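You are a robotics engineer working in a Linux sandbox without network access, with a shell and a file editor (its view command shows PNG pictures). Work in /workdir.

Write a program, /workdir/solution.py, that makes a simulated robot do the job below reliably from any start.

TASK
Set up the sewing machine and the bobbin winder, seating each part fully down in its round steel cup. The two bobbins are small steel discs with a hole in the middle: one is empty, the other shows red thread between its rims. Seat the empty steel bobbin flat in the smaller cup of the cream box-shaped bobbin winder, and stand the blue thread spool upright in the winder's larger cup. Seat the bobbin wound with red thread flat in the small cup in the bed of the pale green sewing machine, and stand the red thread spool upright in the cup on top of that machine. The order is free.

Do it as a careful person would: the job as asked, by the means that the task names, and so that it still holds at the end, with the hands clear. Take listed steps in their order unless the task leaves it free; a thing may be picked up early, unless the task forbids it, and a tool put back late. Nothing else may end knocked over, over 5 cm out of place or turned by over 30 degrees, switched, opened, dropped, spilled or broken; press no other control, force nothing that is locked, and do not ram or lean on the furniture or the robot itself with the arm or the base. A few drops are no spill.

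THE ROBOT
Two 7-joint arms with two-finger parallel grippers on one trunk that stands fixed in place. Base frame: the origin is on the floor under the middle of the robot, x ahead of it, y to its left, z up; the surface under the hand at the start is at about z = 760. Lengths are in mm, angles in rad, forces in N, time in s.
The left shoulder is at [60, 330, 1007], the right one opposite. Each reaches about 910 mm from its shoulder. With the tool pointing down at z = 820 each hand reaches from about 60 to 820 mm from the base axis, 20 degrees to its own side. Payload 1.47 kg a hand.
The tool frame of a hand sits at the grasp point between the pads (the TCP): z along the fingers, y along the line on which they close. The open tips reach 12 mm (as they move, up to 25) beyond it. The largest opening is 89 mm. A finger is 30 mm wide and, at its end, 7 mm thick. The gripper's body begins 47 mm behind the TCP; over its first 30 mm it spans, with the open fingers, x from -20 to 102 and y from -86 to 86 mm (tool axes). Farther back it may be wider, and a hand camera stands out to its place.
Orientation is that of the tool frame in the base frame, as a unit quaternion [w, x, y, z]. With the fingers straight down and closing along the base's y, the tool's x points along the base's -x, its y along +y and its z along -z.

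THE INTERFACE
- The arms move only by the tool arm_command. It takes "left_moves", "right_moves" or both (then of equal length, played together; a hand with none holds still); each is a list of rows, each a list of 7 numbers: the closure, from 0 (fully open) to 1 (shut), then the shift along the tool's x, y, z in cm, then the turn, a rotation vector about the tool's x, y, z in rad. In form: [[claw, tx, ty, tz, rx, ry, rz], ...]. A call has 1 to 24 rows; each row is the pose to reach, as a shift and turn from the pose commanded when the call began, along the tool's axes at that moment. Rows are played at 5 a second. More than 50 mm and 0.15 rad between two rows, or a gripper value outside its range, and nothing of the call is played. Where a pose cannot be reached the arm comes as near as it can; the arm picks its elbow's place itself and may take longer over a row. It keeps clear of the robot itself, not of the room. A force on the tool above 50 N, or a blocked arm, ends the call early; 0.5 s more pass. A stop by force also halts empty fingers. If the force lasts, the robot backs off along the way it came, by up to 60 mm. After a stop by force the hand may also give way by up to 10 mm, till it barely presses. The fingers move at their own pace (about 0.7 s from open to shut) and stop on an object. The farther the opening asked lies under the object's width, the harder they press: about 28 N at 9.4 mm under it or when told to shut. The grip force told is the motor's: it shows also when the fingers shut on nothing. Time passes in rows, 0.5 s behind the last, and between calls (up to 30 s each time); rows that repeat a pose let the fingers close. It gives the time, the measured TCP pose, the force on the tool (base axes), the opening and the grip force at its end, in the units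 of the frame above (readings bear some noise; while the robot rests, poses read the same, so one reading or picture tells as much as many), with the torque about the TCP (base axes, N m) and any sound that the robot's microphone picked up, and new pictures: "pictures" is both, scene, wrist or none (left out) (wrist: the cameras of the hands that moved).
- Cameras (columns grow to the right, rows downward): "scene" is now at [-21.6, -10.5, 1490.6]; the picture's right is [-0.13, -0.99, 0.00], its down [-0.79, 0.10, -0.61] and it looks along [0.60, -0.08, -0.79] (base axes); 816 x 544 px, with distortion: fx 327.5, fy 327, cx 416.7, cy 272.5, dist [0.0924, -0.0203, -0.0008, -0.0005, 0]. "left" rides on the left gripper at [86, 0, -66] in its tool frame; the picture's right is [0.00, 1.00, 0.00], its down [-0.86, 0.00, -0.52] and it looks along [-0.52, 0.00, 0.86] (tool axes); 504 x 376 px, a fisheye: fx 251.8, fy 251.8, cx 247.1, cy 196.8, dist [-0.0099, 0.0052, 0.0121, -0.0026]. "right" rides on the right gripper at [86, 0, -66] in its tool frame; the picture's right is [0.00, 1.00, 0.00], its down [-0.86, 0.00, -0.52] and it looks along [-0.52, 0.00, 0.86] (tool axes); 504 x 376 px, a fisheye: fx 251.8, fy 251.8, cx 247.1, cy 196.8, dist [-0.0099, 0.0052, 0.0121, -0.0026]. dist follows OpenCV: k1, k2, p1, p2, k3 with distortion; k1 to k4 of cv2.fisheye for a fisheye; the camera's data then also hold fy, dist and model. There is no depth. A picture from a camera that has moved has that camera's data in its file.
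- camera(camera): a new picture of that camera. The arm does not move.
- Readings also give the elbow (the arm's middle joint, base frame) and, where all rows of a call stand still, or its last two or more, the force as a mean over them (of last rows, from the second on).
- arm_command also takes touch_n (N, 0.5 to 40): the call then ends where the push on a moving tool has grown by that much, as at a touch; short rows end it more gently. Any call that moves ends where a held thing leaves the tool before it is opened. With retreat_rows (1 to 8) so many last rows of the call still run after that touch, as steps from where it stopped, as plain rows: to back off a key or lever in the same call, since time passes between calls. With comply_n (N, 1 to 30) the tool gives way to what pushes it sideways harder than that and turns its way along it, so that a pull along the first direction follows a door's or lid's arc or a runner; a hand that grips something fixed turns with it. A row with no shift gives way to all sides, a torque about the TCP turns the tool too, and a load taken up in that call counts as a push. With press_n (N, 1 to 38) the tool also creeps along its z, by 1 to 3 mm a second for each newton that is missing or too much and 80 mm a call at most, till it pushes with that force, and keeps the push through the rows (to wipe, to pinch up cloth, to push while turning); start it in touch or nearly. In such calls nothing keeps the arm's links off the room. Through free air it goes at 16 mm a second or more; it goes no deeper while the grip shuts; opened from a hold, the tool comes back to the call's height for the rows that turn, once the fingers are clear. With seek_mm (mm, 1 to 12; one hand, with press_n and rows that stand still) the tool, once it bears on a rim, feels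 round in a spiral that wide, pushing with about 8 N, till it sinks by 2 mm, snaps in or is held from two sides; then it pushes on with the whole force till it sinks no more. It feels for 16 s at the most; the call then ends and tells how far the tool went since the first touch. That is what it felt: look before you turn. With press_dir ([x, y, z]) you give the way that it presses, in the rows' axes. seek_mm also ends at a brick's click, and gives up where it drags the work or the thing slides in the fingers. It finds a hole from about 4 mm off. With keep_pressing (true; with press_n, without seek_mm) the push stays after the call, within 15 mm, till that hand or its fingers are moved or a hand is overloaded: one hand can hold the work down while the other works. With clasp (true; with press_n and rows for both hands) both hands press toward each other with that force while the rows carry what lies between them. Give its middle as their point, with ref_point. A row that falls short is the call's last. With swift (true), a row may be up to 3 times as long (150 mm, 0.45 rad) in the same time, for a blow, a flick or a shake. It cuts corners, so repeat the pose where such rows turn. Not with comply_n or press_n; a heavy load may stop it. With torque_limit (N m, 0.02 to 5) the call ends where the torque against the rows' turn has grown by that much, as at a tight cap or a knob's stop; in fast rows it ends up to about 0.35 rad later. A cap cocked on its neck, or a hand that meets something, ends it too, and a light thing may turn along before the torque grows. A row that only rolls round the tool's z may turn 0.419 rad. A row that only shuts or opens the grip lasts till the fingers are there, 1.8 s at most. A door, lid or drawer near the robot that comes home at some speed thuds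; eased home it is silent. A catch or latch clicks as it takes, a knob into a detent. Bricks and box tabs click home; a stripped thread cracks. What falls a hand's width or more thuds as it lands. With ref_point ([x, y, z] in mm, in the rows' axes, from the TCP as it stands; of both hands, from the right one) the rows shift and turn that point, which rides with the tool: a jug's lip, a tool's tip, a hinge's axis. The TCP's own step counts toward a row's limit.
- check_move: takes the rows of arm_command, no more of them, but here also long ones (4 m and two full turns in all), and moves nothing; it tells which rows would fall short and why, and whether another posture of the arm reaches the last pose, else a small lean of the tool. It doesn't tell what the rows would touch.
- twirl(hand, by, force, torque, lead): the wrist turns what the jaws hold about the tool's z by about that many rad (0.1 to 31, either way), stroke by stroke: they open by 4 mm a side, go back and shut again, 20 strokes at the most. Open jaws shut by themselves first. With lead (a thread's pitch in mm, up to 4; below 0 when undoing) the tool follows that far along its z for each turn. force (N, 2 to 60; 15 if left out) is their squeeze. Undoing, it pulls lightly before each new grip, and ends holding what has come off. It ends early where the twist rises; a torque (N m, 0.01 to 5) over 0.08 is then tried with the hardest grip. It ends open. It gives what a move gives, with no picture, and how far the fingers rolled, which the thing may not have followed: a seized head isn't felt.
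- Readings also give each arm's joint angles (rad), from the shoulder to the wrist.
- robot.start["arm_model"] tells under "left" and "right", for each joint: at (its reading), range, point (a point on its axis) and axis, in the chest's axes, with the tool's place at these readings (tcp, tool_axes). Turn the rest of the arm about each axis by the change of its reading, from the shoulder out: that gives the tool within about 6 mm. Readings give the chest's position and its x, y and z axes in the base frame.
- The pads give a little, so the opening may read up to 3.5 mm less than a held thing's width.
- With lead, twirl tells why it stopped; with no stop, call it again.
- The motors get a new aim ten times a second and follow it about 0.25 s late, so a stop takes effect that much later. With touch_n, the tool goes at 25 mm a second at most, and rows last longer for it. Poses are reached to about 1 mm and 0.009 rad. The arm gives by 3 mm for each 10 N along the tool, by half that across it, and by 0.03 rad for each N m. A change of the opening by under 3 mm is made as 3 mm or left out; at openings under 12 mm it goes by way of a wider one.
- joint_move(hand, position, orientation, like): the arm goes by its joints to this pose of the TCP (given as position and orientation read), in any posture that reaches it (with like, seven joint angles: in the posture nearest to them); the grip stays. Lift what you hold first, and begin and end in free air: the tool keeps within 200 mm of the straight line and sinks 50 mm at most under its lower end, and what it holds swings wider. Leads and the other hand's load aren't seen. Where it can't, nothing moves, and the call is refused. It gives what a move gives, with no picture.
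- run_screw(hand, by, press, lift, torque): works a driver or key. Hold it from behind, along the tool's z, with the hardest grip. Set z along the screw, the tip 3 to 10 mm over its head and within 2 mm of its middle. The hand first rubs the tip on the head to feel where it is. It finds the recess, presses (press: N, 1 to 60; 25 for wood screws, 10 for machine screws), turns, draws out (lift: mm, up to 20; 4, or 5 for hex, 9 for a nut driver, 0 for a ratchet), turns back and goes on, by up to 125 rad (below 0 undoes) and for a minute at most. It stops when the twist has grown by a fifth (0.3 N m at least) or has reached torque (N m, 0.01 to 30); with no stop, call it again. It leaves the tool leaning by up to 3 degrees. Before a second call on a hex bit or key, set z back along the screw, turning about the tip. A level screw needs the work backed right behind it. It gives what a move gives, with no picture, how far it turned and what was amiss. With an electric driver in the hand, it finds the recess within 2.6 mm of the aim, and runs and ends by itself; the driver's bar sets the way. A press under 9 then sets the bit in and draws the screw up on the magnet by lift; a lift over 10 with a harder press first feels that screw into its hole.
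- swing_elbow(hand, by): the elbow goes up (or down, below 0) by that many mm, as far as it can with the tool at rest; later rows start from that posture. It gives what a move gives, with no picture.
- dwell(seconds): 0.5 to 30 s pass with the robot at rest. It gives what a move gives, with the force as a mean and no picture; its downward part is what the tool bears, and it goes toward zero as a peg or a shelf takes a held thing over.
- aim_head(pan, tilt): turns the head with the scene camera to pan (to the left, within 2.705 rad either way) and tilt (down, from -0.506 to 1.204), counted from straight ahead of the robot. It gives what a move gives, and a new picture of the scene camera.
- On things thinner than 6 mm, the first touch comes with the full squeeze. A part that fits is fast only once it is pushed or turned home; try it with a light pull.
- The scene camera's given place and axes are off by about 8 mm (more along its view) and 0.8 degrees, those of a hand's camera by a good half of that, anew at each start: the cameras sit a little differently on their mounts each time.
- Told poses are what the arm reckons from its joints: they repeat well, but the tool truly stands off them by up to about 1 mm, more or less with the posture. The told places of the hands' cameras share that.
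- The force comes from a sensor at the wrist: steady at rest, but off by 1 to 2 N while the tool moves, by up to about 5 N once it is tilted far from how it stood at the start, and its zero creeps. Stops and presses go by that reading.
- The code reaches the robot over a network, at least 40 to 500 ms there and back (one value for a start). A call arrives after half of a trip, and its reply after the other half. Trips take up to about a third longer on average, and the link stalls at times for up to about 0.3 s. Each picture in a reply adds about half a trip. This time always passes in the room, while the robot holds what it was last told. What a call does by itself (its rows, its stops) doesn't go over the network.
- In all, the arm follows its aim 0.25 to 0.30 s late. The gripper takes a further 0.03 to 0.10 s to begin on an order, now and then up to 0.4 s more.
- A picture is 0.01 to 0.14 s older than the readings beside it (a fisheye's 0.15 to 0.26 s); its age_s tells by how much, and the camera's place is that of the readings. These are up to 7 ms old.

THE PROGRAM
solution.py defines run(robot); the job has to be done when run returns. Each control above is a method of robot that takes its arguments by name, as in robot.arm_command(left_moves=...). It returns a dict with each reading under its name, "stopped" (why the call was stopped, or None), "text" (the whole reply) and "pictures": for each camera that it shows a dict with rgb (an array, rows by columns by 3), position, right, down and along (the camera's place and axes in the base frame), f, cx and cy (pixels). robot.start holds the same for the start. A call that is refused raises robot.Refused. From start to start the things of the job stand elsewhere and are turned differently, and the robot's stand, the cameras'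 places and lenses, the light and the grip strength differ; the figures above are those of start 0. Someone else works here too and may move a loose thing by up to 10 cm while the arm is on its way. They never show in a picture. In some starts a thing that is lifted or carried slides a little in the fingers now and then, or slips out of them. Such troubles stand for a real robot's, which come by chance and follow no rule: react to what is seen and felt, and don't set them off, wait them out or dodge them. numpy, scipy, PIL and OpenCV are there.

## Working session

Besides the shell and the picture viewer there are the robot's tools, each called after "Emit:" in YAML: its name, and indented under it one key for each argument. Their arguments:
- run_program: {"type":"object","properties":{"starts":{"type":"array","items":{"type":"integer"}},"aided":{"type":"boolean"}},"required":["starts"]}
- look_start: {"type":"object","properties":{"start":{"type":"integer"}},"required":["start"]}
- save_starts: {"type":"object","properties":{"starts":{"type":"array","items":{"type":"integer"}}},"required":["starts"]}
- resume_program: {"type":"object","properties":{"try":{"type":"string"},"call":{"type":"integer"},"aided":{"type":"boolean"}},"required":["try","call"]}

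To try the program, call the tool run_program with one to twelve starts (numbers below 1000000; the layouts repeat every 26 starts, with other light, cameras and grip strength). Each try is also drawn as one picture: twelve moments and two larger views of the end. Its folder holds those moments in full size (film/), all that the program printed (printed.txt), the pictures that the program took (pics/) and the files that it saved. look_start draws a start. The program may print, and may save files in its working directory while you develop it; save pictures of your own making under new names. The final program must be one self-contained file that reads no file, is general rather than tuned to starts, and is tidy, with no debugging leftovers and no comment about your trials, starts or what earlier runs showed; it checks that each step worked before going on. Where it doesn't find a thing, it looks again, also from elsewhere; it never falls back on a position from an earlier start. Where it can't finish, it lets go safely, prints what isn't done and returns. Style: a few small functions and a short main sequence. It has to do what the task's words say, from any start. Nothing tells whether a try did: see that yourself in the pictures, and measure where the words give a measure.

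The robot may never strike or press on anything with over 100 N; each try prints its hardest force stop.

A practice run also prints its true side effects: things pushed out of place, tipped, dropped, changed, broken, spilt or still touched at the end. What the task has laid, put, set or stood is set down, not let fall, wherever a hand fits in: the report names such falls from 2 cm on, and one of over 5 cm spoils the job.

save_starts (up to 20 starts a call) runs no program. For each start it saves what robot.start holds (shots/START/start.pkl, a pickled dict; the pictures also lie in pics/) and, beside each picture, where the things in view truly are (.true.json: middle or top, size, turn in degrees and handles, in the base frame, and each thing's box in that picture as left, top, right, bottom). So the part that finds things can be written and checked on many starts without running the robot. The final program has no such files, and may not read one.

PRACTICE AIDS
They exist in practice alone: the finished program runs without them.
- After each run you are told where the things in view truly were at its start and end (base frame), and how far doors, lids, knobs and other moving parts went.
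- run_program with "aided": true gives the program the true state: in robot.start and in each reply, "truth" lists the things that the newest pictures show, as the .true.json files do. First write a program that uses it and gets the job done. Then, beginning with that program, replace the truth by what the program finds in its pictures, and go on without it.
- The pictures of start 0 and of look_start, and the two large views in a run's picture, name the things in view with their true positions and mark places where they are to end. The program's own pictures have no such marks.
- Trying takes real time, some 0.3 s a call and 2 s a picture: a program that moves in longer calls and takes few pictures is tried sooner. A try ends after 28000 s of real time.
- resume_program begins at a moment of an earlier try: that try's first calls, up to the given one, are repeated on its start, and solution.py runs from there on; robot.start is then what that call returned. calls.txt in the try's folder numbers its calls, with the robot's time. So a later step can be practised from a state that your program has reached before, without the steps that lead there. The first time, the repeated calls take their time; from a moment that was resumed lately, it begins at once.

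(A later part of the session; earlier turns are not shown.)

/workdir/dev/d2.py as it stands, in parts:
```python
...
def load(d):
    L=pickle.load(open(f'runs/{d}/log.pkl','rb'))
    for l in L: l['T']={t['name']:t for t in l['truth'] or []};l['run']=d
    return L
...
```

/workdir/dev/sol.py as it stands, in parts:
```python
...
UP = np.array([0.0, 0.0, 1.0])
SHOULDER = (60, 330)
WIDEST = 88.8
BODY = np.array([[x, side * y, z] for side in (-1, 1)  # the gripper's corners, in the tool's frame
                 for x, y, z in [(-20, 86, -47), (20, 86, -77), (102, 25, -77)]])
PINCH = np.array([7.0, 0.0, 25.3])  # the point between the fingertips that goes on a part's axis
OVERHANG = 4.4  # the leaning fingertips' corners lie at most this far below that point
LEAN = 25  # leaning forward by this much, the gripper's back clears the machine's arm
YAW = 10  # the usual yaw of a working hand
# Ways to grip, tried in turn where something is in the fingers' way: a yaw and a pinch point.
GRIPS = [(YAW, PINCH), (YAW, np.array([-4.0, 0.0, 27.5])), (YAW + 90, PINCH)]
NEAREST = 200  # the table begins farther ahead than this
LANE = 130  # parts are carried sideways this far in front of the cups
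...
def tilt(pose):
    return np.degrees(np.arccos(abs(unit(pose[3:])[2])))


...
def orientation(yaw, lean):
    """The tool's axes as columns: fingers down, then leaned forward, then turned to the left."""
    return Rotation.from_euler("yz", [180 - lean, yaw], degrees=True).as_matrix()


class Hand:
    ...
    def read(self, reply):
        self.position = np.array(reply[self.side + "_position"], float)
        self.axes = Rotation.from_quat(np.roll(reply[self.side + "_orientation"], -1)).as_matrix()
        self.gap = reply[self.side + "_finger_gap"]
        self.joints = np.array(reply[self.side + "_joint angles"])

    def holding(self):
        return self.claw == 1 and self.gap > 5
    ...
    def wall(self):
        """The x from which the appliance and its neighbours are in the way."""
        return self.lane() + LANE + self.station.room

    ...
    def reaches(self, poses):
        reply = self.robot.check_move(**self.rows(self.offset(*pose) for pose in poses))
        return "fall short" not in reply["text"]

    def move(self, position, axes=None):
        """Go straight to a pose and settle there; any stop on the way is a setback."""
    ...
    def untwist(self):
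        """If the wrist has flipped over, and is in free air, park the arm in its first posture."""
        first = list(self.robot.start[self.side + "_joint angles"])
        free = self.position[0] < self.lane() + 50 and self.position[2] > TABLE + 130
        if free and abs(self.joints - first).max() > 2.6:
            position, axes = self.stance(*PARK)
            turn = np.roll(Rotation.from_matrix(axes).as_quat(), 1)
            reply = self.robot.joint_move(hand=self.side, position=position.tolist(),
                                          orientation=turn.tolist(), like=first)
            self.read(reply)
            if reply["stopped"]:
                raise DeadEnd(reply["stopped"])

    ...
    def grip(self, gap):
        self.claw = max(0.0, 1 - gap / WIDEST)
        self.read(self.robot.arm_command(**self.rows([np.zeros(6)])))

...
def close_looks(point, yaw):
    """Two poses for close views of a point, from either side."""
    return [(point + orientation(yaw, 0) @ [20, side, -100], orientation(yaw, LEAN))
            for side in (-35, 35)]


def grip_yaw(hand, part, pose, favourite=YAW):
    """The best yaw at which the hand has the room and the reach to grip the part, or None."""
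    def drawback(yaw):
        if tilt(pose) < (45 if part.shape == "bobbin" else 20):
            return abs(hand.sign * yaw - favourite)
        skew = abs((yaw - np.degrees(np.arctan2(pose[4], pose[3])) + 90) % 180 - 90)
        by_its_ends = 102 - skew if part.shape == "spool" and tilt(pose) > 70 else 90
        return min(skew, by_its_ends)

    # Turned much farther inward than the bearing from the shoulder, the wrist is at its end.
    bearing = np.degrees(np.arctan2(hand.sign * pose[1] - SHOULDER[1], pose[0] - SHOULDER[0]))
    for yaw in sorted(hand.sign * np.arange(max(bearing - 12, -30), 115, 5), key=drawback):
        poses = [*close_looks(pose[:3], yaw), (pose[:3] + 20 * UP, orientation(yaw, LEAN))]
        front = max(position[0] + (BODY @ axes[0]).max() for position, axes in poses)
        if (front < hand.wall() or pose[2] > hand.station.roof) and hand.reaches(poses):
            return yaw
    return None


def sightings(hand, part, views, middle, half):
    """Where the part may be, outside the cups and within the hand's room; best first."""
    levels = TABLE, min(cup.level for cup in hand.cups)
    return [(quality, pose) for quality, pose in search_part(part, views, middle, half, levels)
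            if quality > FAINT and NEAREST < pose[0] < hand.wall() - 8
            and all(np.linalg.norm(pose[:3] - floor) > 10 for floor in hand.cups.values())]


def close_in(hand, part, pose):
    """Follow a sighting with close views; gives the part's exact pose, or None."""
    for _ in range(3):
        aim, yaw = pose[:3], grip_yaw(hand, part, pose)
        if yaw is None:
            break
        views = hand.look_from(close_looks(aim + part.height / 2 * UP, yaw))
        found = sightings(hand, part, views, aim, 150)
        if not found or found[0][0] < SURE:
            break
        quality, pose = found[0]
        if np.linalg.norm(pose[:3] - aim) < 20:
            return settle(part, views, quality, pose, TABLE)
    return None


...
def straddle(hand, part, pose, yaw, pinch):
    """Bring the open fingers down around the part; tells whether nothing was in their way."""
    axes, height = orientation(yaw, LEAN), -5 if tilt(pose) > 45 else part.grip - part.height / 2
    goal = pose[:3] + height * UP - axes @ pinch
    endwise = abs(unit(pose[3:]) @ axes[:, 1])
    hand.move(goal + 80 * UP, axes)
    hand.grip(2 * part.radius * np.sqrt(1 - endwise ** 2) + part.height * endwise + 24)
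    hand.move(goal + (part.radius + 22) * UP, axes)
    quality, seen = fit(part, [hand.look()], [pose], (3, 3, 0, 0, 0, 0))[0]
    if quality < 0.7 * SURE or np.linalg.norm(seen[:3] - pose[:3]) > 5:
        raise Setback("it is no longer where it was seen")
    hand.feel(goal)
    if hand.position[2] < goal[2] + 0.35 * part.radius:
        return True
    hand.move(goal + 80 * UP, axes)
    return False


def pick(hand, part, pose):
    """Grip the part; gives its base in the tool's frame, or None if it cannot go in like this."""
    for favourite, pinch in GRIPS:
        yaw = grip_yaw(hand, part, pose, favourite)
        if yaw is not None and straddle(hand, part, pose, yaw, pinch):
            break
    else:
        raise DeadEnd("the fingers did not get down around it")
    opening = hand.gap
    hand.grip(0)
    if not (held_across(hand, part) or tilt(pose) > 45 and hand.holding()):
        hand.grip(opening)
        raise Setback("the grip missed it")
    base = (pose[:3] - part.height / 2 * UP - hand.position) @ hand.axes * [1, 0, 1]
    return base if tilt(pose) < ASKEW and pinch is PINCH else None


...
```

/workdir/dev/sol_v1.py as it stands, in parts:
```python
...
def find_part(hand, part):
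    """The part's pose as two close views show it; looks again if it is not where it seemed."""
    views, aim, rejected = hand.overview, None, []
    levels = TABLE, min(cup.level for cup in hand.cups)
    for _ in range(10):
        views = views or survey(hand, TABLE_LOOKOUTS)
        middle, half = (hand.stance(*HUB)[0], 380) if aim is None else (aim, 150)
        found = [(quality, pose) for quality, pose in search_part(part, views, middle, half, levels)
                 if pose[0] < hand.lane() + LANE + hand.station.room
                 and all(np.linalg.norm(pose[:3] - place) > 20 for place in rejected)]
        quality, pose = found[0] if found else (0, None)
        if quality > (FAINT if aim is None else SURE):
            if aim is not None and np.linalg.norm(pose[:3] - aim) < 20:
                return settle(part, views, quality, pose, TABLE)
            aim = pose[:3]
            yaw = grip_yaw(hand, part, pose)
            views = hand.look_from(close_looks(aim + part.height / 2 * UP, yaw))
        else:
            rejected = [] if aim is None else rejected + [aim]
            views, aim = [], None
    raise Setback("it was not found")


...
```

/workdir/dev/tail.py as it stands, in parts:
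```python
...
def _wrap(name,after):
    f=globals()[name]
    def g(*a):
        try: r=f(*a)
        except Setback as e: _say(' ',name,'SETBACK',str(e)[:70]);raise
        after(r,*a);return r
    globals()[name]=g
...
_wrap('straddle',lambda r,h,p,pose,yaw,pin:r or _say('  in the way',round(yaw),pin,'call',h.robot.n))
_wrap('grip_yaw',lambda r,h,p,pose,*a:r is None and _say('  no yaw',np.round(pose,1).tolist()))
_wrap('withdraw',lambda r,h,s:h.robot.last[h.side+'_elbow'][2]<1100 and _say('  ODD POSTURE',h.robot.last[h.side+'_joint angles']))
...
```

```bash
cd /workdir && cut -c1-170 runs/029_start77/dev.txt | sed -n 1,140p; cat runs/029_start77/printed.txt | cut -c1-200
```

```text
SCRAMBLE blue thread spool
left mount [4.1, -0.3, -2.2, 0.3, -0.1, -0.0] cups [[0.7, -0.3], [0.1, -0.6]]
  search 7 0.35 [0.5, -0.3, -0.1] tilt 1 0
  search 2 0.61 [0.9, -0.0, -0.1] tilt 1 0
  found [0.6, -0.1, 0.0]
  pick 0.56 [16.0, 0.0, 43.2] 30.1 at [377.0, 81.0] yaw 10 call 53
  lay 496 261 124
  STOP call 56 stopped in row 10 (left hand): the held thing left the tool; the commanded pose is now the [424.8, 260.5, 900.5] [-0.5, 0.0, 0.9]
scramble failed it slipped out of the fingers
SCRAMBLE red thread spool
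right mount [2.7, 0.6, -1.3, -0.1, 0.5, -0.4] cups [[-0.5, -0.5], [-1.0, -1.2]]
  search 7 0.45 [-0.3, -0.3, 0.5] tilt 0 0
  search 2 0.55 [0.5, -0.2, -0.1] tilt 0 0
  found [0.4, -0.2, 0.0]
  pick 0.52 [15.8, 0.0, 43.8] 31.1 at [448.0, -191.0] yaw 10 call 110
  lay 480 164 177
  STOP call 115 stopped in row 3 (right hand): the held thing left the tool; the commanded pose is now the [473.5, -165.2, 898.8] [-0.4, -1.1, -0.3]
scramble failed it slipped out of the fingers
SCRAMBLED 117
blue thread spool call 121
left mount [3.5, 0.3, -2.3, 0.1, -0.1, -0.0] cups [[0.2, -0.5], [-0.0, -0.5]]
  search 2 0.04 [100.7, -251.6, 49.9] tilt 51 25
  cup 0.78 [0.4, -0.2]
  search 7 0.51 [-105.0, 80.3, 11.1] tilt 2 25
  search 2 0.62 [-104.9, 79.6, 11.1] tilt 0 25
  found [-104.8, 79.6, 11.0]
  straddle SETBACK it is no longer where it was seen
  pick SETBACK it is no longer where it was seen
  search 2 0.04 [198.2, -232.5, 39.5] tilt 50 180
  cup 0.73 [-0.5, -0.2]
  search 7 0.45 [0.7, -0.3, 0.2] tilt 1 180
  search 2 0.61 [0.8, -0.1, -0.1] tilt 1 180
  found [0.5, -0.3, 0.0]
  pick 0.56 [15.6, 0.0, 43.7] 32.0 at [398.0, 240.0] yaw 8 call 212
  lower True [0.0, 0.1, 4.9]
  search 2 0.50 [-0.3, -0.1, 0.5] tilt 1 180
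  seated True [0.7, 0.1, 0.0]
red thread spool call 229
right mount [2.4, 0.2, -1.3, 0.1, 0.3, -0.4] cups [[-0.1, -0.3], [-1.3, -1.1]]
  search 2 0.16 [177.2, -288.2, 262.8] tilt 86 83
  cup 0.72 [-0.2, -0.1]
  search 7 0.43 [-0.0, 0.4, 0.5] tilt 81 83
  search 2 0.48 [0.3, -0.1, 0.1] tilt 82 83
  found [1.8, -2.0, -1.5]
  pick 0.29 False 29.5 at [439.0, -95.0] yaw 55 call 287
  STOP call 290 stopped in row 8 (right hand): the held thing left the tool; the commanded pose is now the [383.3, -170.3, 840.2] [-0.6, 0.2, 0.2]
  set_down SETBACK it slipped out of the fingers
  search 2 0.16 [204.4, -244.2, 263.9] tilt 87 90
  cup 0.74 [-0.3, -0.2]
  search 7 0.39 [0.1, 0.3, -0.9] tilt 88 90
  search 2 0.50 [0.1, 0.5, -0.7] tilt 89 90
  found [-0.1, 1.1, 0.5]
  pick 0.39 False 29.5 at [411.0, -137.0] yaw 85 call 327
  set_down [384.0, -209.9, 792.6] call 332
  search 2 0.19 [226.2, -195.9, 258.1] tilt 54 0
  cup 0.7 [-0.4, -0.3]
  search 7 0.39 [-0.4, -0.1, 0.0] tilt 0 0
  search 2 0.59 [0.1, 0.3, 0.0] tilt 1 0
  found [-0.0, 0.1, 0.0]
  pick 0.52 [15.4, -0.0, 43.0] 29.5 at [387.0, -195.0] yaw 10 call 370
  STOP call 373 stopped in row 6 (right hand): the held thing left the tool; the commanded pose is now the [510.7, -340.0, 1049.4] [-0.3, -0.6, -0.1]
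  insert SETBACK it slipped out of the fingers
  search 2 0.17 [115.6, -11.6, 264.1] tilt 75 90
  cup 0.7 [-0.1, -0.8]
  search 7 0.42 [-0.9, 0.7, -0.4] tilt 89 90
  search 2 0.45 [-0.8, 0.5, -0.4] tilt 88 90
  found [-1.0, 0.5, 0.5]
  touch [0.2, -0.2, 30.9] [0.621, 0.038, -0.665, 2.543, -0.859, 0.38, -1.557] [-1.6, -0.8, 1.3]
  in the way -49 [ 7.   0.  25.3] call 411
  touch [-0.0, 0.0, 28.1] [0.606, 0.033, -0.632, 2.564, -0.89, 0.38, -1.51] [-1.8, -0.6, 1.1]
  in the way -49 [-4.   0.  27.5] call 418
  touch [0.4, 0.1, 31.1] [0.583, 0.037, -0.627, 2.545, -0.866, 0.38, -1.55] [-0.4, -0.4, 0.4]
  in the way -49 [ 7.   0.  25.3] call 425
  pick SETBACK the fingers did not get down around it
empty bobbin call 428
  search 2 0.11 [161.4, -62.1, 44.9] tilt 17 0
  cup 0.73 [-0.4, -0.2]
  search 7 0.53 [-0.2, -0.6, -0.2] tilt 5 0
  search 2 0.42 [-0.7, 0.4, 0.2] tilt 5 0
  found [-0.0, 0.1, 0.0]
  pick 0.47 [9.7, 0.0, 31.9] 20.9 at [443.0, 158.0] yaw 10 call 464
  lower False [-0.5, 0.3, -0.2]
  search 2 0.47 [0.1, 1.1, -0.1] tilt 6 0
  seated True [-0.1, -0.4, 0.0]
red bobbin call 481
  search 2 0.03 [140.2, -8.4, 54.2] tilt 72 0
  cup 0.68 [-0.3, -0.2]
  search 7 0.56 [-0.3, 0.3, 0.0] tilt 2 0
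  search 2 0.49 [-0.6, 0.7, -0.1] tilt 5 0
  found [-0.6, 0.2, 0.0]
  pick 0.44 [10.6, 0.0, 32.0] 20.9 at [415.0, -280.0] yaw 10 call 517
  lower False [0.6, 0.7, 0.4]
  search 2 0.50 [-0.2, -1.1, -0.4] tilt 4 0
  seated True [0.9, 0.7, 0.0]
blue thread spool call 534
  search 2 0.49 [-0.3, 0.1, -0.0] tilt 1 180
  seated True [0.4, 0.2, 0.0]
red thread spool call 542
  search 2 0.17 [120.6, -14.3, 262.7] tilt 74 90
  cup 0.76 [-0.1, -0.4]
  search 7 0.42 [-0.8, 0.8, -0.2] tilt 89 90
  search 2 0.47 [-0.1, 0.0, -1.2] tilt 88 90
  found [-0.9, 0.5, 0.5]
  touch [-0.4, -0.5, 30.7] [0.565, 0.035, -0.613, 2.545, -0.86, 0.38, -1.559] [-1.0, -0.1, 1.1]
  in the way -49 [ 7.   0.  25.3] call 578
  touch [-0.5, 1.1, 28.3] [0.555, 0.03, -0.576, 2.564, -0.899, 0.386, -1.492] [-2.1, 0.5, 1.4]
  in the way -49 [-4.   0.  27.5] call 585
  touch [-0.1, 0.4, 30.8] [0.531, 0.035, -0.574, 2.543, -0.86, 0.384, -1.555] [-0.2, -0.1, 0.3]
  in the way -49 [ 7.   0.  25.3] call 592
  pick SETBACK the fingers did not get down around it
empty bobbin call 595
  search 2 0.53 [0.8, 0.5, -0.6] tilt 5 0
  seated True [0.1, -0.3, 0.0]
red bobbin call 603
  search 2 0.51 [0.3, -0.4, -0.7] tilt 1 0
  seated True [1.0, 0.8, 0.0]
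blue thread spool call 611
  search 2 0.49 [0.3, 0.4, -0.4] tilt 1 180
  seated True [0.4, 0.3, 0.0]
red thread spool call 619
  search 2 0.18 [120.8, -14.9, 266.8] tilt 51 90
  cup 0.74 [-0.5, -0.4]
  search 7 0.41 [-1.7, 0.6, 0.6] tilt 89 90
  search 2 0.48 [0.2, -0.2, -1.6] tilt 88 90
  found [-0.8, 0.5, 0.5]
  touch [-0.0, 0.4, 30.7] [0.524, 0.037, -0.569, 2.545, -0.857, 0.377, -1.564] [-1.4, -0.8, 1.3]
  in the way -49 [ 7.   0.  25.3] call 655
  touch [0.9, 1.1, 28.5] [0.506, 0.03, -0.538, 2.566, -0.913, 0.368, -1.492] [-1.4, -0.6, 1.2]
  in the way -49 [-4.   0.  27.5] call 662
  touch [0.6, 0.5, 31.5] [0.489, 0.035, -0.531, 2.541, -0.866, 0.386, -1.55] [-0.5, -0.1, 0.4]
  in the way -49 [ 7.   0.  25.3] call 669
  pick SETBACK the fingers did not get down around it
empty bobbin call 672
  search 2 0.47 [0.6, 0.7, -0.2] tilt 7 0
  seated True [-0.2, -0.5, 0.0]
red bobbin call 680
  search 2 0.51 [0.2, -0.4, -0.8] tilt 2 0
  seated True [0.8, 0.8, 0.0]
blue thread spool: it is no longer where it was seen
red thread spool: it slipped out of the fingers
red thread spool: it slipped out of the fingers
red thread spool: the fingers did not get down around it
red thread spool: the fingers did not get down around it
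red thread spool: the fingers did not get down around it
Not done: red thread spool in the cup on top of the machine
```

```bash
cd /workdir && sed -n '424,432p;438,444p' runs/029_start71/calls.txt | cut -c1-260; ls runs/029_start71/pics | sed -n 1,5p; ls runs/029_start71/pics | grep -E '^(42|43|44|20|21)'; ls runs/029_start71/film; sed -n '408,412p' runs/029_start77/calls.txt | cut -c1-260
```

```text
424 703.7 s arm_command
425 704.9 s arm_command
426 706.3 s arm_command
427 706.4 s camera
428 708.1 s arm_command
429 709.6 s arm_command
430 709.6 s check_move
431 710.9 s arm_command
432 711.7 s arm_command
438 719.6 s arm_command
439 720.4 s arm_command
440 721.9 s arm_command
441 721.9 s camera
442 725.8 s arm_command
443 727.2 s arm_command
444 728.6 s arm_command
000_left.json
000_left.png
000_right.json
000_right.png
000_scene.json
203_left.json
203_left.png
209_left.json
209_left.png
211_left.json
211_left.png
213_left.json
213_left.png
215_left.json
215_left.png
217_left.json
217_left.png
420_right.json
420_right.png
435_right.json
435_right.png
437_right.json
437_right.png
443_left.json
443_left.png
445_left.json
445_left.png
00_0s.png
01_38s.png
02_83s.png
03_123s.png
04_176s.png
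05_249s.png
06_354s.png
07_490s.png
08_677s.png
09_794s.png
10_936s.png
11_1085s.png
408 814.6 s arm_command
409 815.0 s camera
410 817.7 s arm_command
411 819.4 s arm_command
412 819.8 s check_move
```

View /workdir/runs/029_start71/film.png

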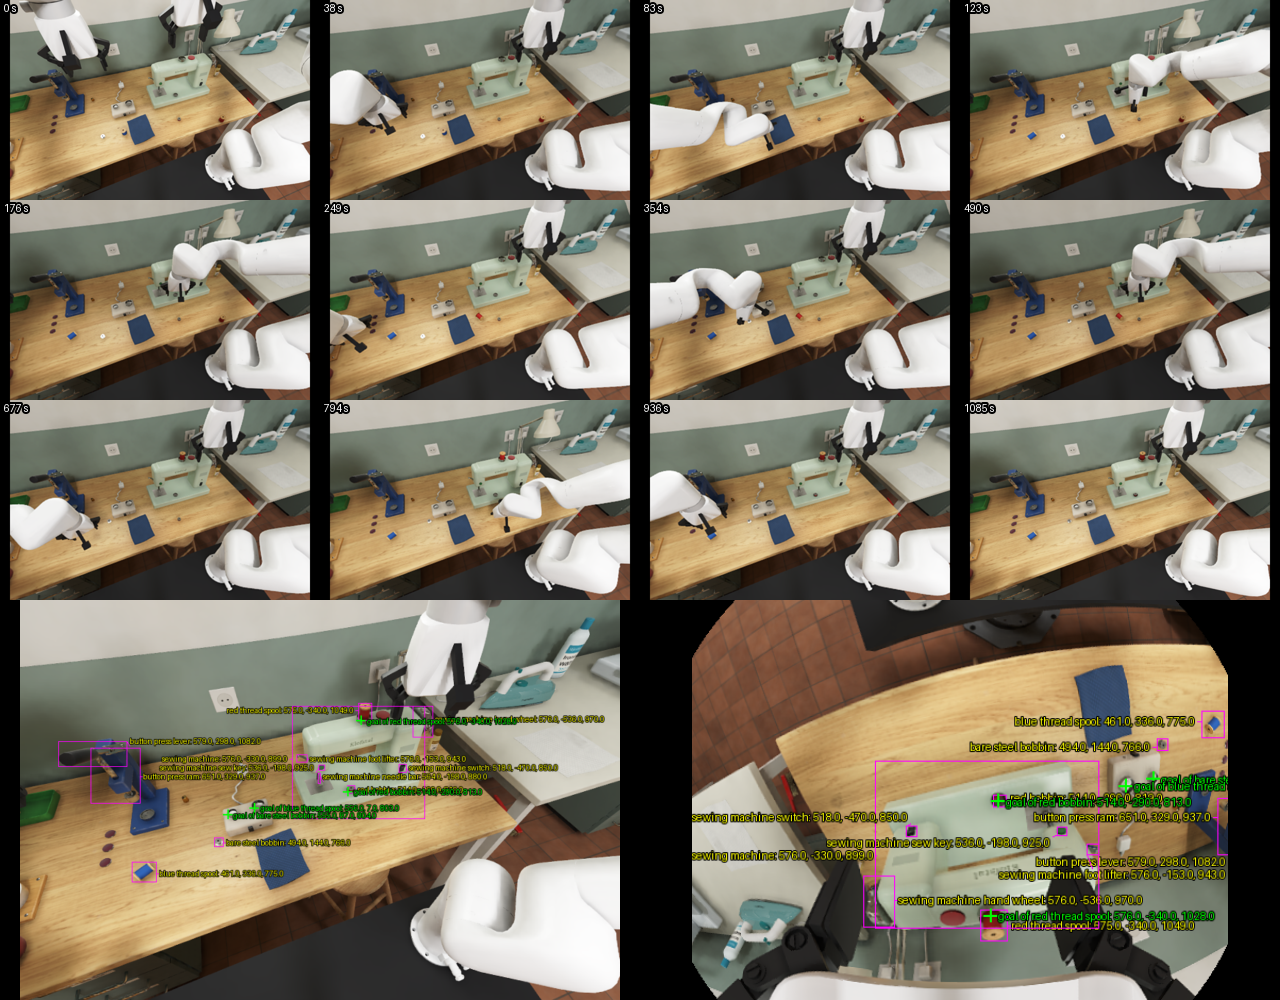

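```bash
cd /workdir && cat > dev/t50.py <<'E'
import pickle,numpy as np,cv2
ims=[]
for run,calls in (('029_start71',(418,421,427,441)),('029_start77',(401,403,409,416))):
    L=pickle.load(open(f'runs/{run}/log.pkl','rb'))
    row=[]
    for c in calls:
        l=min(L,key=lambda l:abs(l['call']-c));print(run,l['call'],l['tag'],np.round(l['p']))
        row.append(l['pic']['rgb'][...,::-1])
    ims.append(np.hstack(row))
    for t in L[-1]['truth'] or []: pass
    T={}
    for l in L:
        if l['call']<=calls[-1]:
            for t in l['truth'] or []: T[t['name']]=t
    for n,t in T.items():
        if any(k in n for k in('winder','machine','press','bobbin','spool')): print('  ',n,t.get('centre',t.get('top')),t.get('size'),t.get('turn'),t.get('tilt'))
cv2.imwrite('dev/o.png',np.vstack(ims))
E
python3 dev/t50.py
```

```text
029_start71 416 ['survey', 'find_part'] [391. 140. 900.]
029_start71 420 ['find_part'] [480. 105. 872.]
029_start71 427 ['pick'] [489. 143. 825.]
029_start71 441 ['pick'] [491. 140. 825.]
   bare steel bobbin [494.0, 144.0, 766.0] [21.0, 21.0, 12.0] None 0
   bobbin winder's chuck [555.0, 89.0, 804.0] [25.0, 25.0] None None
   blue thread spool [461.0, 336.0, 775.0] [32.0, 32.0, 42.0] None 90
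   bobbin winder's spool cup [555.0, 9.0, 803.0] [36.0, 36.0] None None
   red bobbin [363.0, -254.0, 766.0] [21.0, 21.0, 12.0] None 0
   sewing machine's bobbin cup [514.0, -290.0, 813.0] [25.0, 25.0] None None
   red thread spool [575.0, -340.0, 1049.0] [32.0, 32.0, 42.0] None 0
   sewing machine's spool cup [576.0, -340.0, 1028.0] [36.0, 36.0] None None
   button press lever [579.0, 298.0, 1082.0] None None None
   button press ram [651.0, 329.0, 937.0] None None None
   bobbin winder spindle [555.0, 89.0, 804.0] None None None
   bobbin winder switch [497.0, 49.0, 780.0] None None None
   bobbin winder [545.0, 49.0, 787.0] [140.0, 90.0, 54.0] None 0
   sewing machine foot lifter [576.0, -153.0, 943.0] None None None
   sewing machine sew key [536.0, -198.0, 925.0] None None None
   bobbin winder cord [698.0, 51.0, 775.0] None None None
   sewing machine needle bar [564.0, -198.0, 880.0] None None None
   sewing machine presser foot [578.0, -198.0, 852.0] None None None
   sewing machine [576.0, -330.0, 899.0] [400.0, 190.0, 279.0] None 0
   sewing machine switch [518.0, -470.0, 850.0] None None None
   sewing machine hand wheel [576.0, -536.0, 970.0] None None None
   bottle of sewing machine oil [636.0, -680.0, 810.0] [34.0, 24.0, 100.0] None 0
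   bobbin winder plug [750.0, 30.0, 781.0] [36.0, 40.0, 43.0] None 2
029_start77 402 ['find_part'] [ 460. -381.  896.]
029_start77 402 ['find_part'] [ 460. -381.  896.]
029_start77 409 ['pick'] [ 496. -370.  834.]
029_start77 416 ['pick'] [ 488. -362.  831.]
   bare steel bobbin [443.0, 158.0, 766.0] [21.0, 21.0, 12.0] None 0
   bobbin winder's chuck [605.0, 90.0, 804.0] [25.0, 25.0] None None
   blue thread spool [605.0, 10.0, 824.0] [32.0, 32.0, 42.0] None 180
   bobbin winder's spool cup [605.0, 10.0, 803.0] [36.0, 36.0] None None
   red bobbin [416.0, -280.0, 766.0] [21.0, 21.0, 12.0] None 0
   sewing machine's bobbin cup [564.0, -290.0, 813.0] [25.0, 25.0] None None
   red thread spool [500.0, -373.0, 775.0] [32.0, 32.0, 42.0] None 90
   sewing machine's spool cup [626.0, -340.0, 1028.0] [36.0, 36.0] None None
   button press lever [629.0, 298.0, 1082.0] None None None
   button press ram [701.0, 329.0, 937.0] None None None
   bobbin winder spindle [605.0, 90.0, 804.0] None None None
   bobbin winder switch [547.0, 50.0, 780.0] None None None
   bobbin winder [595.0, 50.0, 787.0] [140.0, 90.0, 54.0] None 0
   wool winder crank [479.0, 760.0, 829.0] None None None
   sewing machine foot lifter [626.0, -153.0, 943.0] None None None
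   sewing machine sew key [586.0, -198.0, 925.0] None None None
   sewing machine needle bar [614.0, -198.0, 880.0] None None None
   sewing machine presser foot [628.0, -198.0, 852.0] None None None
   bobbin winder cord [748.0, 52.0, 775.0] None None None
   sewing machine [626.0, -330.0, 899.0] [400.0, 190.0, 279.0] None 0
   sewing machine switch [568.0, -470.0, 850.0] None None None
   sewing machine hand wheel [626.0, -536.0, 970.0] None None None
```

View /workdir/dev/o.png

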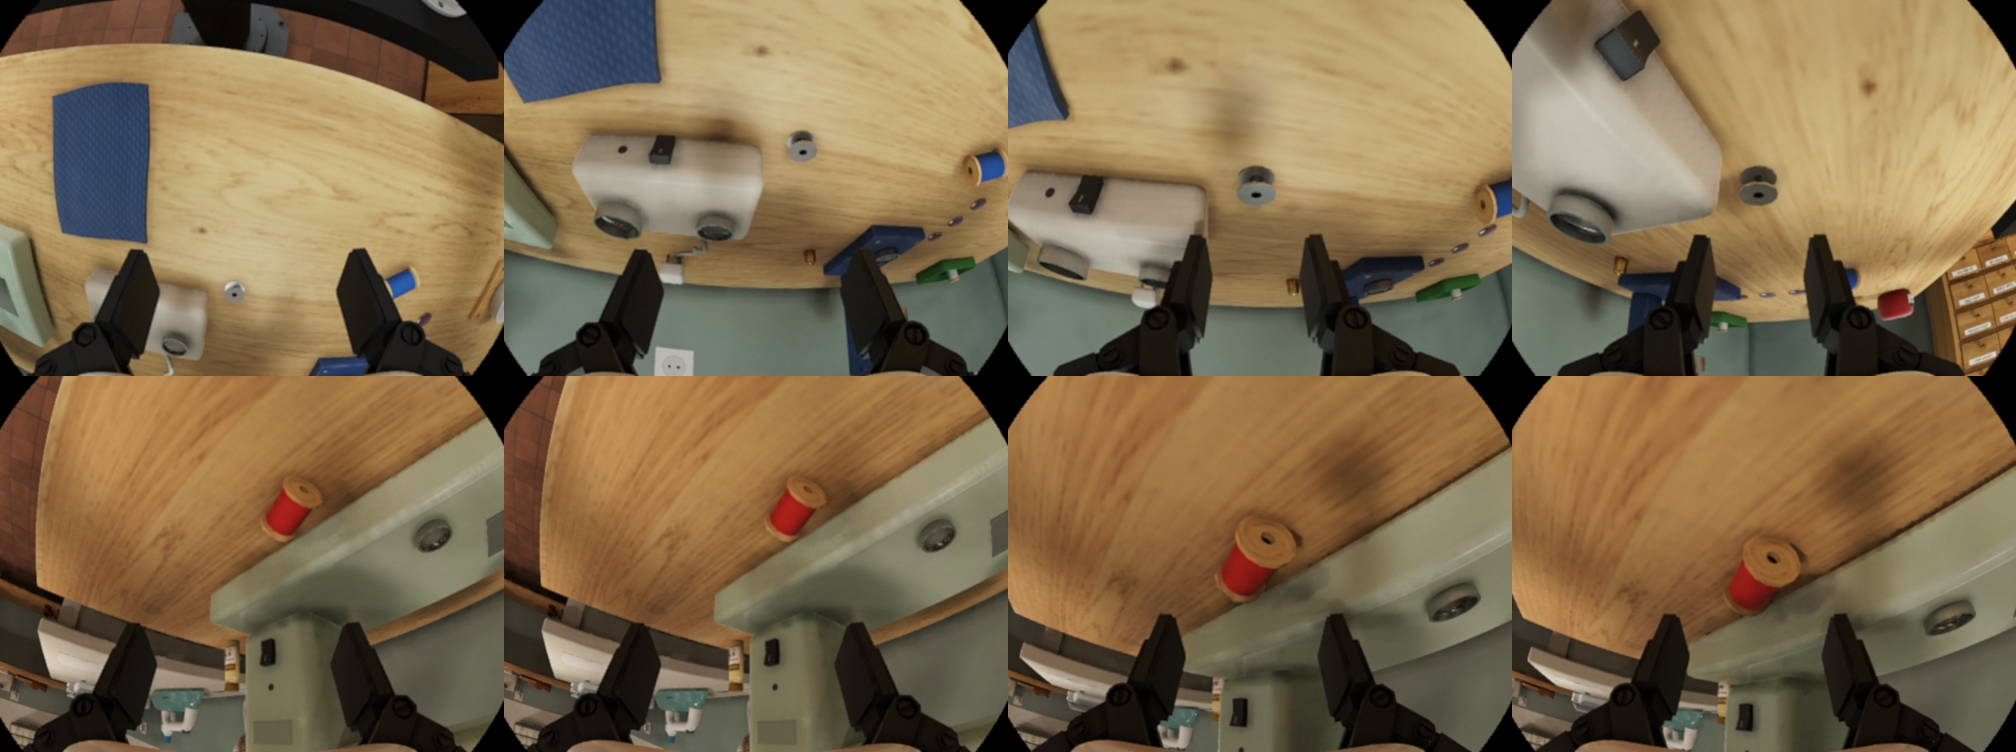

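```bash
cd /workdir && grep -c "ODD POSTURE" runs/*/dev.txt | grep -v ":0" ; cp dev/sol.py dev/sol_v4.py && python3 - <<'E'
s=open('dev/sol.py').read()
def rep(a,b):
    global s
    assert s.count(a)==1,a
    s=s.replace(a,b)
rep('''OVERHANG = 4.4  # the leaning fingertips' corners lie at most this far below that point
''','''OVERHANG = 4.4  # the leaning fingertips' corners lie at most this far below that point
SHORT_PINCH = np.array([-4.0, 0.0, 27.5])  # keeps the fingers back from what is behind a part
''')
rep('''# Ways to grip, tried in turn where something is in the fingers' way: a yaw and a pinch point.
GRIPS = [(YAW, PINCH), (YAW, np.array([-4.0, 0.0, 27.5])), (YAW + 90, PINCH)]
''','')
rep('''        self.joints = np.array(reply[self.side + "_joint angles"])
''','''        self.joints = np.array(reply[self.side + "_joint angles"])
        self.elbow = reply[self.side + "_elbow"]
''')
rep('''"""If the wrist has flipped over, and is in free air, park the arm in its first posture."""''',
    '''"""If the wrist has flipped or the elbow sagged, park the arm in its first posture."""''')
rep('''        if free and abs(self.joints - first).max() > 2.6:''','''        if free and (abs(self.joints - first).max() > 2.6 or self.elbow[2] < SHOULDER[2] + 100):''')
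rep('SHOULDER = (60, 330)','SHOULDER = (60, 330, 1007)')
a=s.index('def grip_yaw(');b=s.index('def sightings(')
s=s[:a]+'''def awkwardness(hand, part, pose, yaw):
    """How far a yaw is from the usual one and, for a lying part, from a square grip."""
    unusual = abs(hand.sign * yaw - YAW)
    if tilt(pose) < (45 if part.shape == "bobbin" else 20):
        return unusual
    skew = abs((yaw - np.degrees(np.arctan2(pose[4], pose[3])) + 90) % 180 - 90)
    by_its_ends = 102 - skew if part.shape == "spool" and tilt(pose) > 70 else 90
    return min(skew, by_its_ends) + 0.15 * unusual


def grip_yaws(hand, part, pose):
    """Yaws at which the hand has the room and the reach for the part: best first, well apart."""
    # Turned much farther inward than the bearing from the shoulder, the wrist is at its end.
    bearing = np.degrees(np.arctan2(hand.sign * pose[1] - SHOULDER[1], pose[0] - SHOULDER[0]))
    yaws, given = hand.sign * np.arange(max(bearing - 12, -30), 115, 5), []
    for yaw in sorted(yaws, key=lambda yaw: awkwardness(hand, part, pose, yaw)):
        axes = orientation(yaw, LEAN)
        room = pose[0] + (BODY @ axes[0]).max() < hand.wall() or pose[2] > hand.station.roof
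        if (room and all(abs(yaw - other) > 42 for other in given)
                and hand.reaches([*close_looks(pose[:3], yaw), (pose[:3] + 20 * UP, axes)])):
            given.append(yaw)
            yield yaw


'''+s[b:]
rep('''        aim, yaw = pose[:3], grip_yaw(hand, part, pose)
''','''        aim = pose[:3]
        yaw = next(grip_yaws(hand, part, np.append(aim, UP)), None)
''')
rep('''part.height * endwise + 24)
    hand.move(goal + (part.radius + 22) * UP, axes)''','''part.height * endwise + 17)
    hand.move(goal + 38 * UP, axes)''')
rep('''    for favourite, pinch in GRIPS:
        yaw = grip_yaw(hand, part, pose, favourite)
        if yaw is not None and straddle(hand, part, pose, yaw, pinch):
            break
''','''    grips = ((yaw, pinch) for yaw in grip_yaws(hand, part, pose) for pinch in (PINCH, SHORT_PINCH))
    for yaw, pinch in grips:
        if straddle(hand, part, pose, yaw, pinch):
            break
''')
open('dev/sol.py','w').write(s)
t=open('dev/tail.py').read()
t='\n'.join(l for l in t.split('\n') if not l.startswith("_wrap('grip_yaw'"))
open('dev/tail.py','w').write(t)
E
cat dev/sol.py dev/tail.py > solution.py; python3 -c "import solution"; sed -n '215,222p' runs/029_start71/calls.txt; sed -n '425,430p' runs/029_start77/calls.txt; rm -f dev.txt
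```

```text
runs/025_start45/dev.txt:30
runs/025_start48/dev.txt:38
runs/026_start45/dev.txt:4
runs/027_start45/dev.txt:4
runs/029_start71/dev.txt:4
215 350.1 s arm_command
216 351.5 s arm_command
217 352.8 s arm_command
218 354.2 s arm_command
219 357.1 s arm_command
220 357.1 s camera
221 357.2 s camera
222 358.5 s arm_command
425 838.7 s arm_command
426 840.4 s arm_command
427 842.1 s arm_command
428 845.0 s arm_command
429 847.8 s arm_command
430 850.5 s arm_command
```

Emit:
resume_program:
  try: "029_start71"
  call: 219
  aided: true

```text
start 71: the program ran to its end; ended at 1185 s after 466 calls; force stops 0; side effects: none; picture: runs/030_start71/film.png
truly, at the start (base frame, mm): bare steel bobbin middle [405.0, 186.0, 766.0], turned -63.0 degrees; bobbin winder's chuck top [555.0, 90.0, 804.0], turned -90.0 degrees; blue thread spool middle [383.0, 72.0, 781.0], turned 54.0 degrees; bobbin winder's spool cup top [555.0, 10.0, 803.0], turned -90.0 degrees; red bobbin middle [363.0, -254.0, 766.0], turned -83.0 degrees; sewing machine's bobbin cup top [514.0, -290.0, 813.0], turned -90.0 degrees; red thread spool middle [274.0, -486.0, 781.0], turned 87.0 degrees; sewing machine's spool cup top [576.0, -340.0, 1028.0], turned -90.0 degrees; button press lever middle [579.0, 298.0, 1082.0], turned to 0.0 degrees (shut 0.0, open 66.0); sewing machine foot lifter middle [576.0, -153.0, 943.0], turned to 40.0 degrees (shut 0.0, open 40.0); sewing machine sew key middle [536.0, -198.0, 925.0], slid to -0.0 (shut 0.0, open 2.0); bobbin winder spindle middle [555.0, 90.0, 804.0], turned to -0.0 degrees (shut 0.0, open 90.0)
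truly, at the end (base frame, mm): bare steel bobbin middle [556.0, 87.0, 810.0], turned -54.0 degrees; bobbin winder's chuck top [555.0, 88.0, 804.0], turned -90.0 degrees; blue thread spool middle [555.0, 8.0, 824.0], turned -58.0 degrees; bobbin winder's spool cup top [556.0, 8.0, 803.0], turned -90.0 degrees; red bobbin middle [514.0, -289.0, 819.0], turned -75.0 degrees; sewing machine's bobbin cup top [514.0, -290.0, 813.0], turned -90.0 degrees; red thread spool middle [575.0, -340.0, 1049.0], turned -123.0 degrees; sewing machine's spool cup top [576.0, -340.0, 1028.0], turned -90.0 degrees; button press lever middle [579.0, 298.0, 1082.0], turned to 0.0 degrees (shut 0.0, open 66.0); sewing machine sew key middle [536.0, -198.0, 925.0], slid to -0.0 (shut 0.0, open 2.0); sewing machine hand wheel middle [576.0, -536.0, 970.0], turned to -0.0 degrees (shut 0.0, open 180.0); sewing machine foot lifter middle [576.0, -153.0, 943.0], turned to 40.0 degrees (shut 0.0, open 40.0); sewing machine middle [576.0, -330.0, 899.0], turned -90.0 degrees; button press ram middle [651.0, 329.0, 937.0], slid to 0.0 (shut 0.0, open 76.0); sewing machine needle bar middle [564.0, -198.0, 880.0], slid to 0.3 (shut 0.0, open 15.0); sewing machine switch middle [518.0, -470.0, 850.0], turned to -7.0 degrees (shut -7.0, open 7.0)
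truly, parts that move: button press lever turns from 0 (shut) to 66 (open) degrees: 0 at the start, 0 to 0 on the way, 0 at the end; sewing machine foot lifter turns from 0 (shut) to 40 (open) degrees: 40 at the start, 40 to 40 on the way, 40 at the end; sewing machine sew key slides from 0 (shut) to 2 (open) mm: -0 at the start, -0 to -0 on the way, -0 at the end; bobbin winder spindle turns from 0 (shut) to 90 (open) degrees: -0 at the start, -0 to -0 on the way, 0 at the end; button press ram slides from 0 (shut) to 76 (open) mm: 0 at the start, 0 to 0 on the way, 0 at the end; sewing machine hand wheel turns from 0 (shut) to 180 (open) degrees: -0 at the start, -0 to -0 on the way, -0 at the end; sewing machine needle bar slides from 0 (shut) to 15 (open) mm: 0.3 at the start, 0.3 to 0.3 on the way, 0.3 at the end; sewing machine switch turns from -7 (shut) to 7 (open) degrees: -7 at the start, -7 to -7 on the way, -7 at the end
empty bobbin: it slipped out of the fingers
All four parts are seated.
```

Emit:
resume_program:
  try: "029_start77"
  call: 427
  aided: true

```text
start 77: the program ran to its end; ended at 1564 s after 346 calls; force stops 0; side effects: none; picture: runs/031_start77/film.png
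truly, at the start (base frame, mm): bare steel bobbin middle [443.0, 158.0, 766.0], turned -169.0 degrees; bobbin winder's chuck top [605.0, 90.0, 804.0], turned -90.0 degrees; blue thread spool middle [376.0, 81.0, 781.0], turned -54.0 degrees; bobbin winder's spool cup top [605.0, 10.0, 803.0], turned -90.0 degrees; red bobbin middle [416.0, -280.0, 766.0], turned -6.0 degrees; sewing machine's bobbin cup top [564.0, -290.0, 813.0], turned -90.0 degrees; red thread spool middle [448.0, -191.0, 781.0], turned 158.0 degrees; sewing machine's spool cup top [626.0, -340.0, 1028.0], turned -90.0 degrees; button press lever middle [629.0, 298.0, 1082.0], turned to 0.0 degrees (shut 0.0, open 66.0); sewing machine sew key middle [586.0, -198.0, 925.0], slid to -0.0 (shut 0.0, open 2.0); sewing machine foot lifter middle [626.0, -153.0, 943.0], turned to 40.0 degrees (shut 0.0, open 40.0)
truly, at the end (base frame, mm): bare steel bobbin middle [605.0, 90.0, 810.0], turned -150.0 degrees; bobbin winder's chuck top [605.0, 90.0, 804.0], turned -90.0 degrees; blue thread spool middle [605.0, 10.0, 824.0], turned 8.0 degrees; bobbin winder's spool cup top [605.0, 10.0, 803.0], turned -90.0 degrees; red bobbin middle [564.0, -290.0, 819.0], turned -4.0 degrees; sewing machine's bobbin cup top [564.0, -290.0, 813.0], turned -90.0 degrees; red thread spool middle [625.0, -340.0, 1049.0], turned -77.0 degrees; sewing machine's spool cup top [626.0, -340.0, 1028.0], turned -90.0 degrees; button press lever middle [629.0, 298.0, 1082.0], turned to 0.0 degrees (shut 0.0, open 66.0); sewing machine sew key middle [586.0, -198.0, 925.0], slid to -0.0 (shut 0.0, open 2.0); sewing machine hand wheel middle [626.0, -536.0, 970.0], turned to -0.0 degrees (shut 0.0, open 180.0); sewing machine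 foot lifter middle [626.0, -153.0, 943.0], turned to 39.8 degrees (shut 0.0, open 40.0); sewing machine middle [626.0, -330.0, 899.0], turned -90.0 degrees; sewing machine switch middle [568.0, -470.0, 850.0], turned to -7.0 degrees (shut -7.0, open 7.0)
truly, parts that move: button press lever turns from 0 (shut) to 66 (open) degrees: 0 at the start, 0 to 0 on the way, 0 at the end; sewing machine sew key slides from 0 (shut) to 2 (open) mm: -0 at the start, -0 to -0 on the way, -0 at the end; sewing machine foot lifter turns from 0 (shut) to 40 (open) degrees: 40 at the start, 39.8 to 40 on the way, 39.8 at the end; sewing machine hand wheel turns from 0 (shut) to 180 (open) degrees: -0 at the start, -0 to -0 on the way, -0 at the end; sewing machine switch turns from -7 (shut) to 7 (open) degrees: -7 at the start, -7 to -7 on the way, -7 at the end; bobbin winder spindle turns from 0 (shut) to 90 (open) degrees: -0 at the start, -0 to -0 on the way, 0 at the end; bobbin winder switch turns from -7 (shut) to 7 (open) degrees: -7 at the start, -7 to -7 on the way, -7 at the end; button press ram slides from 0 (shut) to 76 (open) mm: 0 at the start, 0 to 0 on the way, 0 at the end
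All four parts are seated.
```

```bash
cd /workdir; grep -v "search \|cup 0" runs/030_start71/dev.txt | cut -c1-170; echo; grep -v "search \|cup 0" runs/031_start77/dev.txt | cut -c1-170 | head -40
```

```text
blue thread spool call 4
left mount [-1.0, -0.3, 1.7, -0.3, 0.1, -0.3] cups [[-0.9, -0.7], [-0.6, -1.6]]
  found [-0.9, -1.2, 0.5]
  pick 0.29 False 42.2 at [460.0, 335.0] yaw 28 call 60
  set_down [373.5, 180.2, 796.6] call 66
  found [-1.4, 0.1, 0.5]
  pick 0.4 False 29.6 at [372.0, 185.0] yaw 10 call 103
  set_down [373.5, 260.0, 791.9] call 108
  found [-1.0, -0.8, 0.0]
  pick 0.49 [16.1, 0.0, 43.5] 29.9 at [376.0, 244.0] yaw 8 call 146
  lower True [-0.0, -0.2, 8.9]
  seated True [-0.2, -0.3, 0.0]
red thread spool call 163
right mount [-0.9, 1.4, -8.3, 0.5, -0.1, -0.0] cups [[0.1, 0.1], [-0.1, -0.6]]
  found [-1.1, 0.0, 0.5]
  pick 0.37 False 29.6 at [414.0, -147.0] yaw -25 call 221
  set_down [334.2, -201.1, 792.4] call 227
  found [-0.1, -0.4, 0.0]
  pick 0.52 [15.7, -0.0, 43.6] 29.6 at [337.0, -186.0] yaw 10 call 265
  lower True [0.1, 0.5, 4.6]
  seated True [-0.1, 0.8, 0.0]
empty bobbin call 282
  found [-1.0, -0.1, 0.0]
  touch [-0.1, -0.2, 22.3] [1.168, 0.175, -0.752, 2.503, -0.712, 0.197, -1.843] [-0.5, 0.0, 1.2]
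  in the way 10 [ 7.   0.  25.3] call 318
  pick 0.43 False 19.0 at [493.0, 144.0] yaw 10 call 324
  STOP call 325 stopped in row 3 (left hand): the held thing left the tool; the commanded pose is now the  [477.5, 141.8, 829.7] [0.1, -0.5, 0.9]
  set_down SETBACK it slipped out of the fingers
  found [-1.2, -0.5, 0.0]
  pick 0.41 [10.0, 0.0, 32.1] 20.1 at [492.0, 159.0] yaw 10 call 363
  lower False [-0.1, -0.3, 0.0]
  seated True [0.0, -1.4, 0.0]
red bobbin call 381
  found [-0.7, 0.1, 0.0]
  pick 0.46 [10.5, 0.0, 32.1] 20.1 at [362.0, -254.0] yaw 9 call 417
  lower False [-0.0, 0.5, -0.2]
  seated True [-0.1, 0.4, 0.0]
blue thread spool call 434
  seated True [-0.0, -0.9, 0.0]
red thread spool call 442
  seated True [-0.1, 0.8, 0.0]
empty bobbin call 450
  seated True [-0.1, -1.7, 0.0]
red bobbin call 458
  seated True [-0.2, 0.4, 0.0]

blue thread spool call 6
left mount [3.1, -0.3, -2.6, 0.5, -0.3, 0.2] cups [[1.3, -0.1], [1.4, -0.8]]
  seated True [-1.5, 0.8, 0.0]
red thread spool call 34
right mount [2.8, 0.8, -1.0, 0.1, 0.2, -0.4] cups [[0.1, -0.1], [-0.8, -0.2]]
  found [-1.1, 0.6, 0.5]
  touch [0.3, 0.6, 32.1] [0.593, 0.096, -0.555, 2.442, -0.689, 0.583, -1.325] [-1.4, -0.2, 0.9]
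  in the way -69 [ 7.   0.  25.3] call 92
  touch [0.1, 0.3, 30.2] [0.586, 0.096, -0.524, 2.456, -0.709, 0.581, -1.274] [-0.7, -0.2, 0.6]
  in the way -69 [-4.   0.  27.5] call 98
  pick 0.29 False 41.9 at [499.0, -372.0] yaw -7 call 105
  set_down [384.7, -169.8, 796.8] call 111
  found [-0.7, 0.4, 0.5]
  pick 0.36 False 29.5 at [383.0, -173.0] yaw 10 call 148
  set_down [385.3, -230.1, 792.2] call 153
  found [0.2, 0.4, 0.0]
  pick 0.53 [15.3, 0.0, 43.6] 29.5 at [388.0, -216.0] yaw 10 call 191
  lower True [-0.3, -0.2, 4.7]
  seated True [-0.6, -0.3, 0.0]
empty bobbin call 208
  found [-0.2, 0.0, 0.0]
  pick 0.46 [10.2, 0.0, 31.9] 20.9 at [443.0, 158.0] yaw 10 call 244
  lower False [0.2, -0.5, 0.5]
  seated True [0.3, -0.0, 0.0]
red bobbin call 261
  found [-0.2, -0.2, 0.0]
  pick 0.43 [10.4, -0.0, 31.8] 20.9 at [416.0, -280.0] yaw 10 call 297
  lower False [0.3, -0.3, 0.3]
  seated True [0.2, -0.3, 0.0]
blue thread spool call 314
  seated True [-1.9, 0.4, 0.0]
red thread spool call 322
  seated True [-0.7, -0.3, 0.0]
empty bobbin call 330
  seated True [-0.3, 0.3, 0.0]
red bobbin call 338
  seated True [0.5, -0.7, 0.0]
```

```bash
cd /workdir && awk 'length>100{print FILENAME": "FNR": "length": "$0}' dev/sol.py; python3 -m pyflakes dev/sol.py 2>&1 | head; python3 - <<'E'
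import re,ast
s=open('/workdir/dev/sol.py').read()
t=ast.parse(s)
names=[n.name for n in ast.walk(t) if isinstance(n,(ast.FunctionDef,ast.ClassDef))]+[x.id for n in t.body if isinstance(n,ast.Assign) for tg in n.targets for x in ast.walk(tg) if isinstance(x,ast.Name)]
print([n for n in names if len(re.findall(r'\b'+n+r'\b',s))<2]); print(len(s.split('\n')))
E
```

```text
dev/sol.py: 254: 101:     wood = view.tint("wood", np.hstack([body.arc(radius, top - 1, 5, -50, 50), body.arc(9, top, 5)]))
dev/sol.py: 268: 104:         thread = 12 * view.tint("red", body.centre + plane((0, 0), 14, 4, 0).reshape(-1, 3) @ view.axes)
dev/sol.py: 287: 101:     evidence = {"spool": spool_evidence, "bobbin": bobbin_evidence, "cup": cup_evidence}[thing.shape]
dev/sol.py: 294: 101:     return (weight * shape).sum(axis=0) / ((weight * clear).sum(axis=0) + 0.3) * (0.35 + 0.65 * tint)
dev/sol.py: 345: 101:         for spot in [middle[:2], *ring_spots(views, middle, half, level + part.height, part.radius)]:
dev/sol.py: 351: 104:     return distinct(fit(part, views, [pose for _, pose in rough], (4, 4, 4, 0.3, 0.3, 0.3), 80, 25), 20)
dev/sol.py: 580: 101:     """Look at the cup from close by: gives the part's pose if it is there, else measures the cup."""
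python3.13: No module named pyflakes
['run']
738
```

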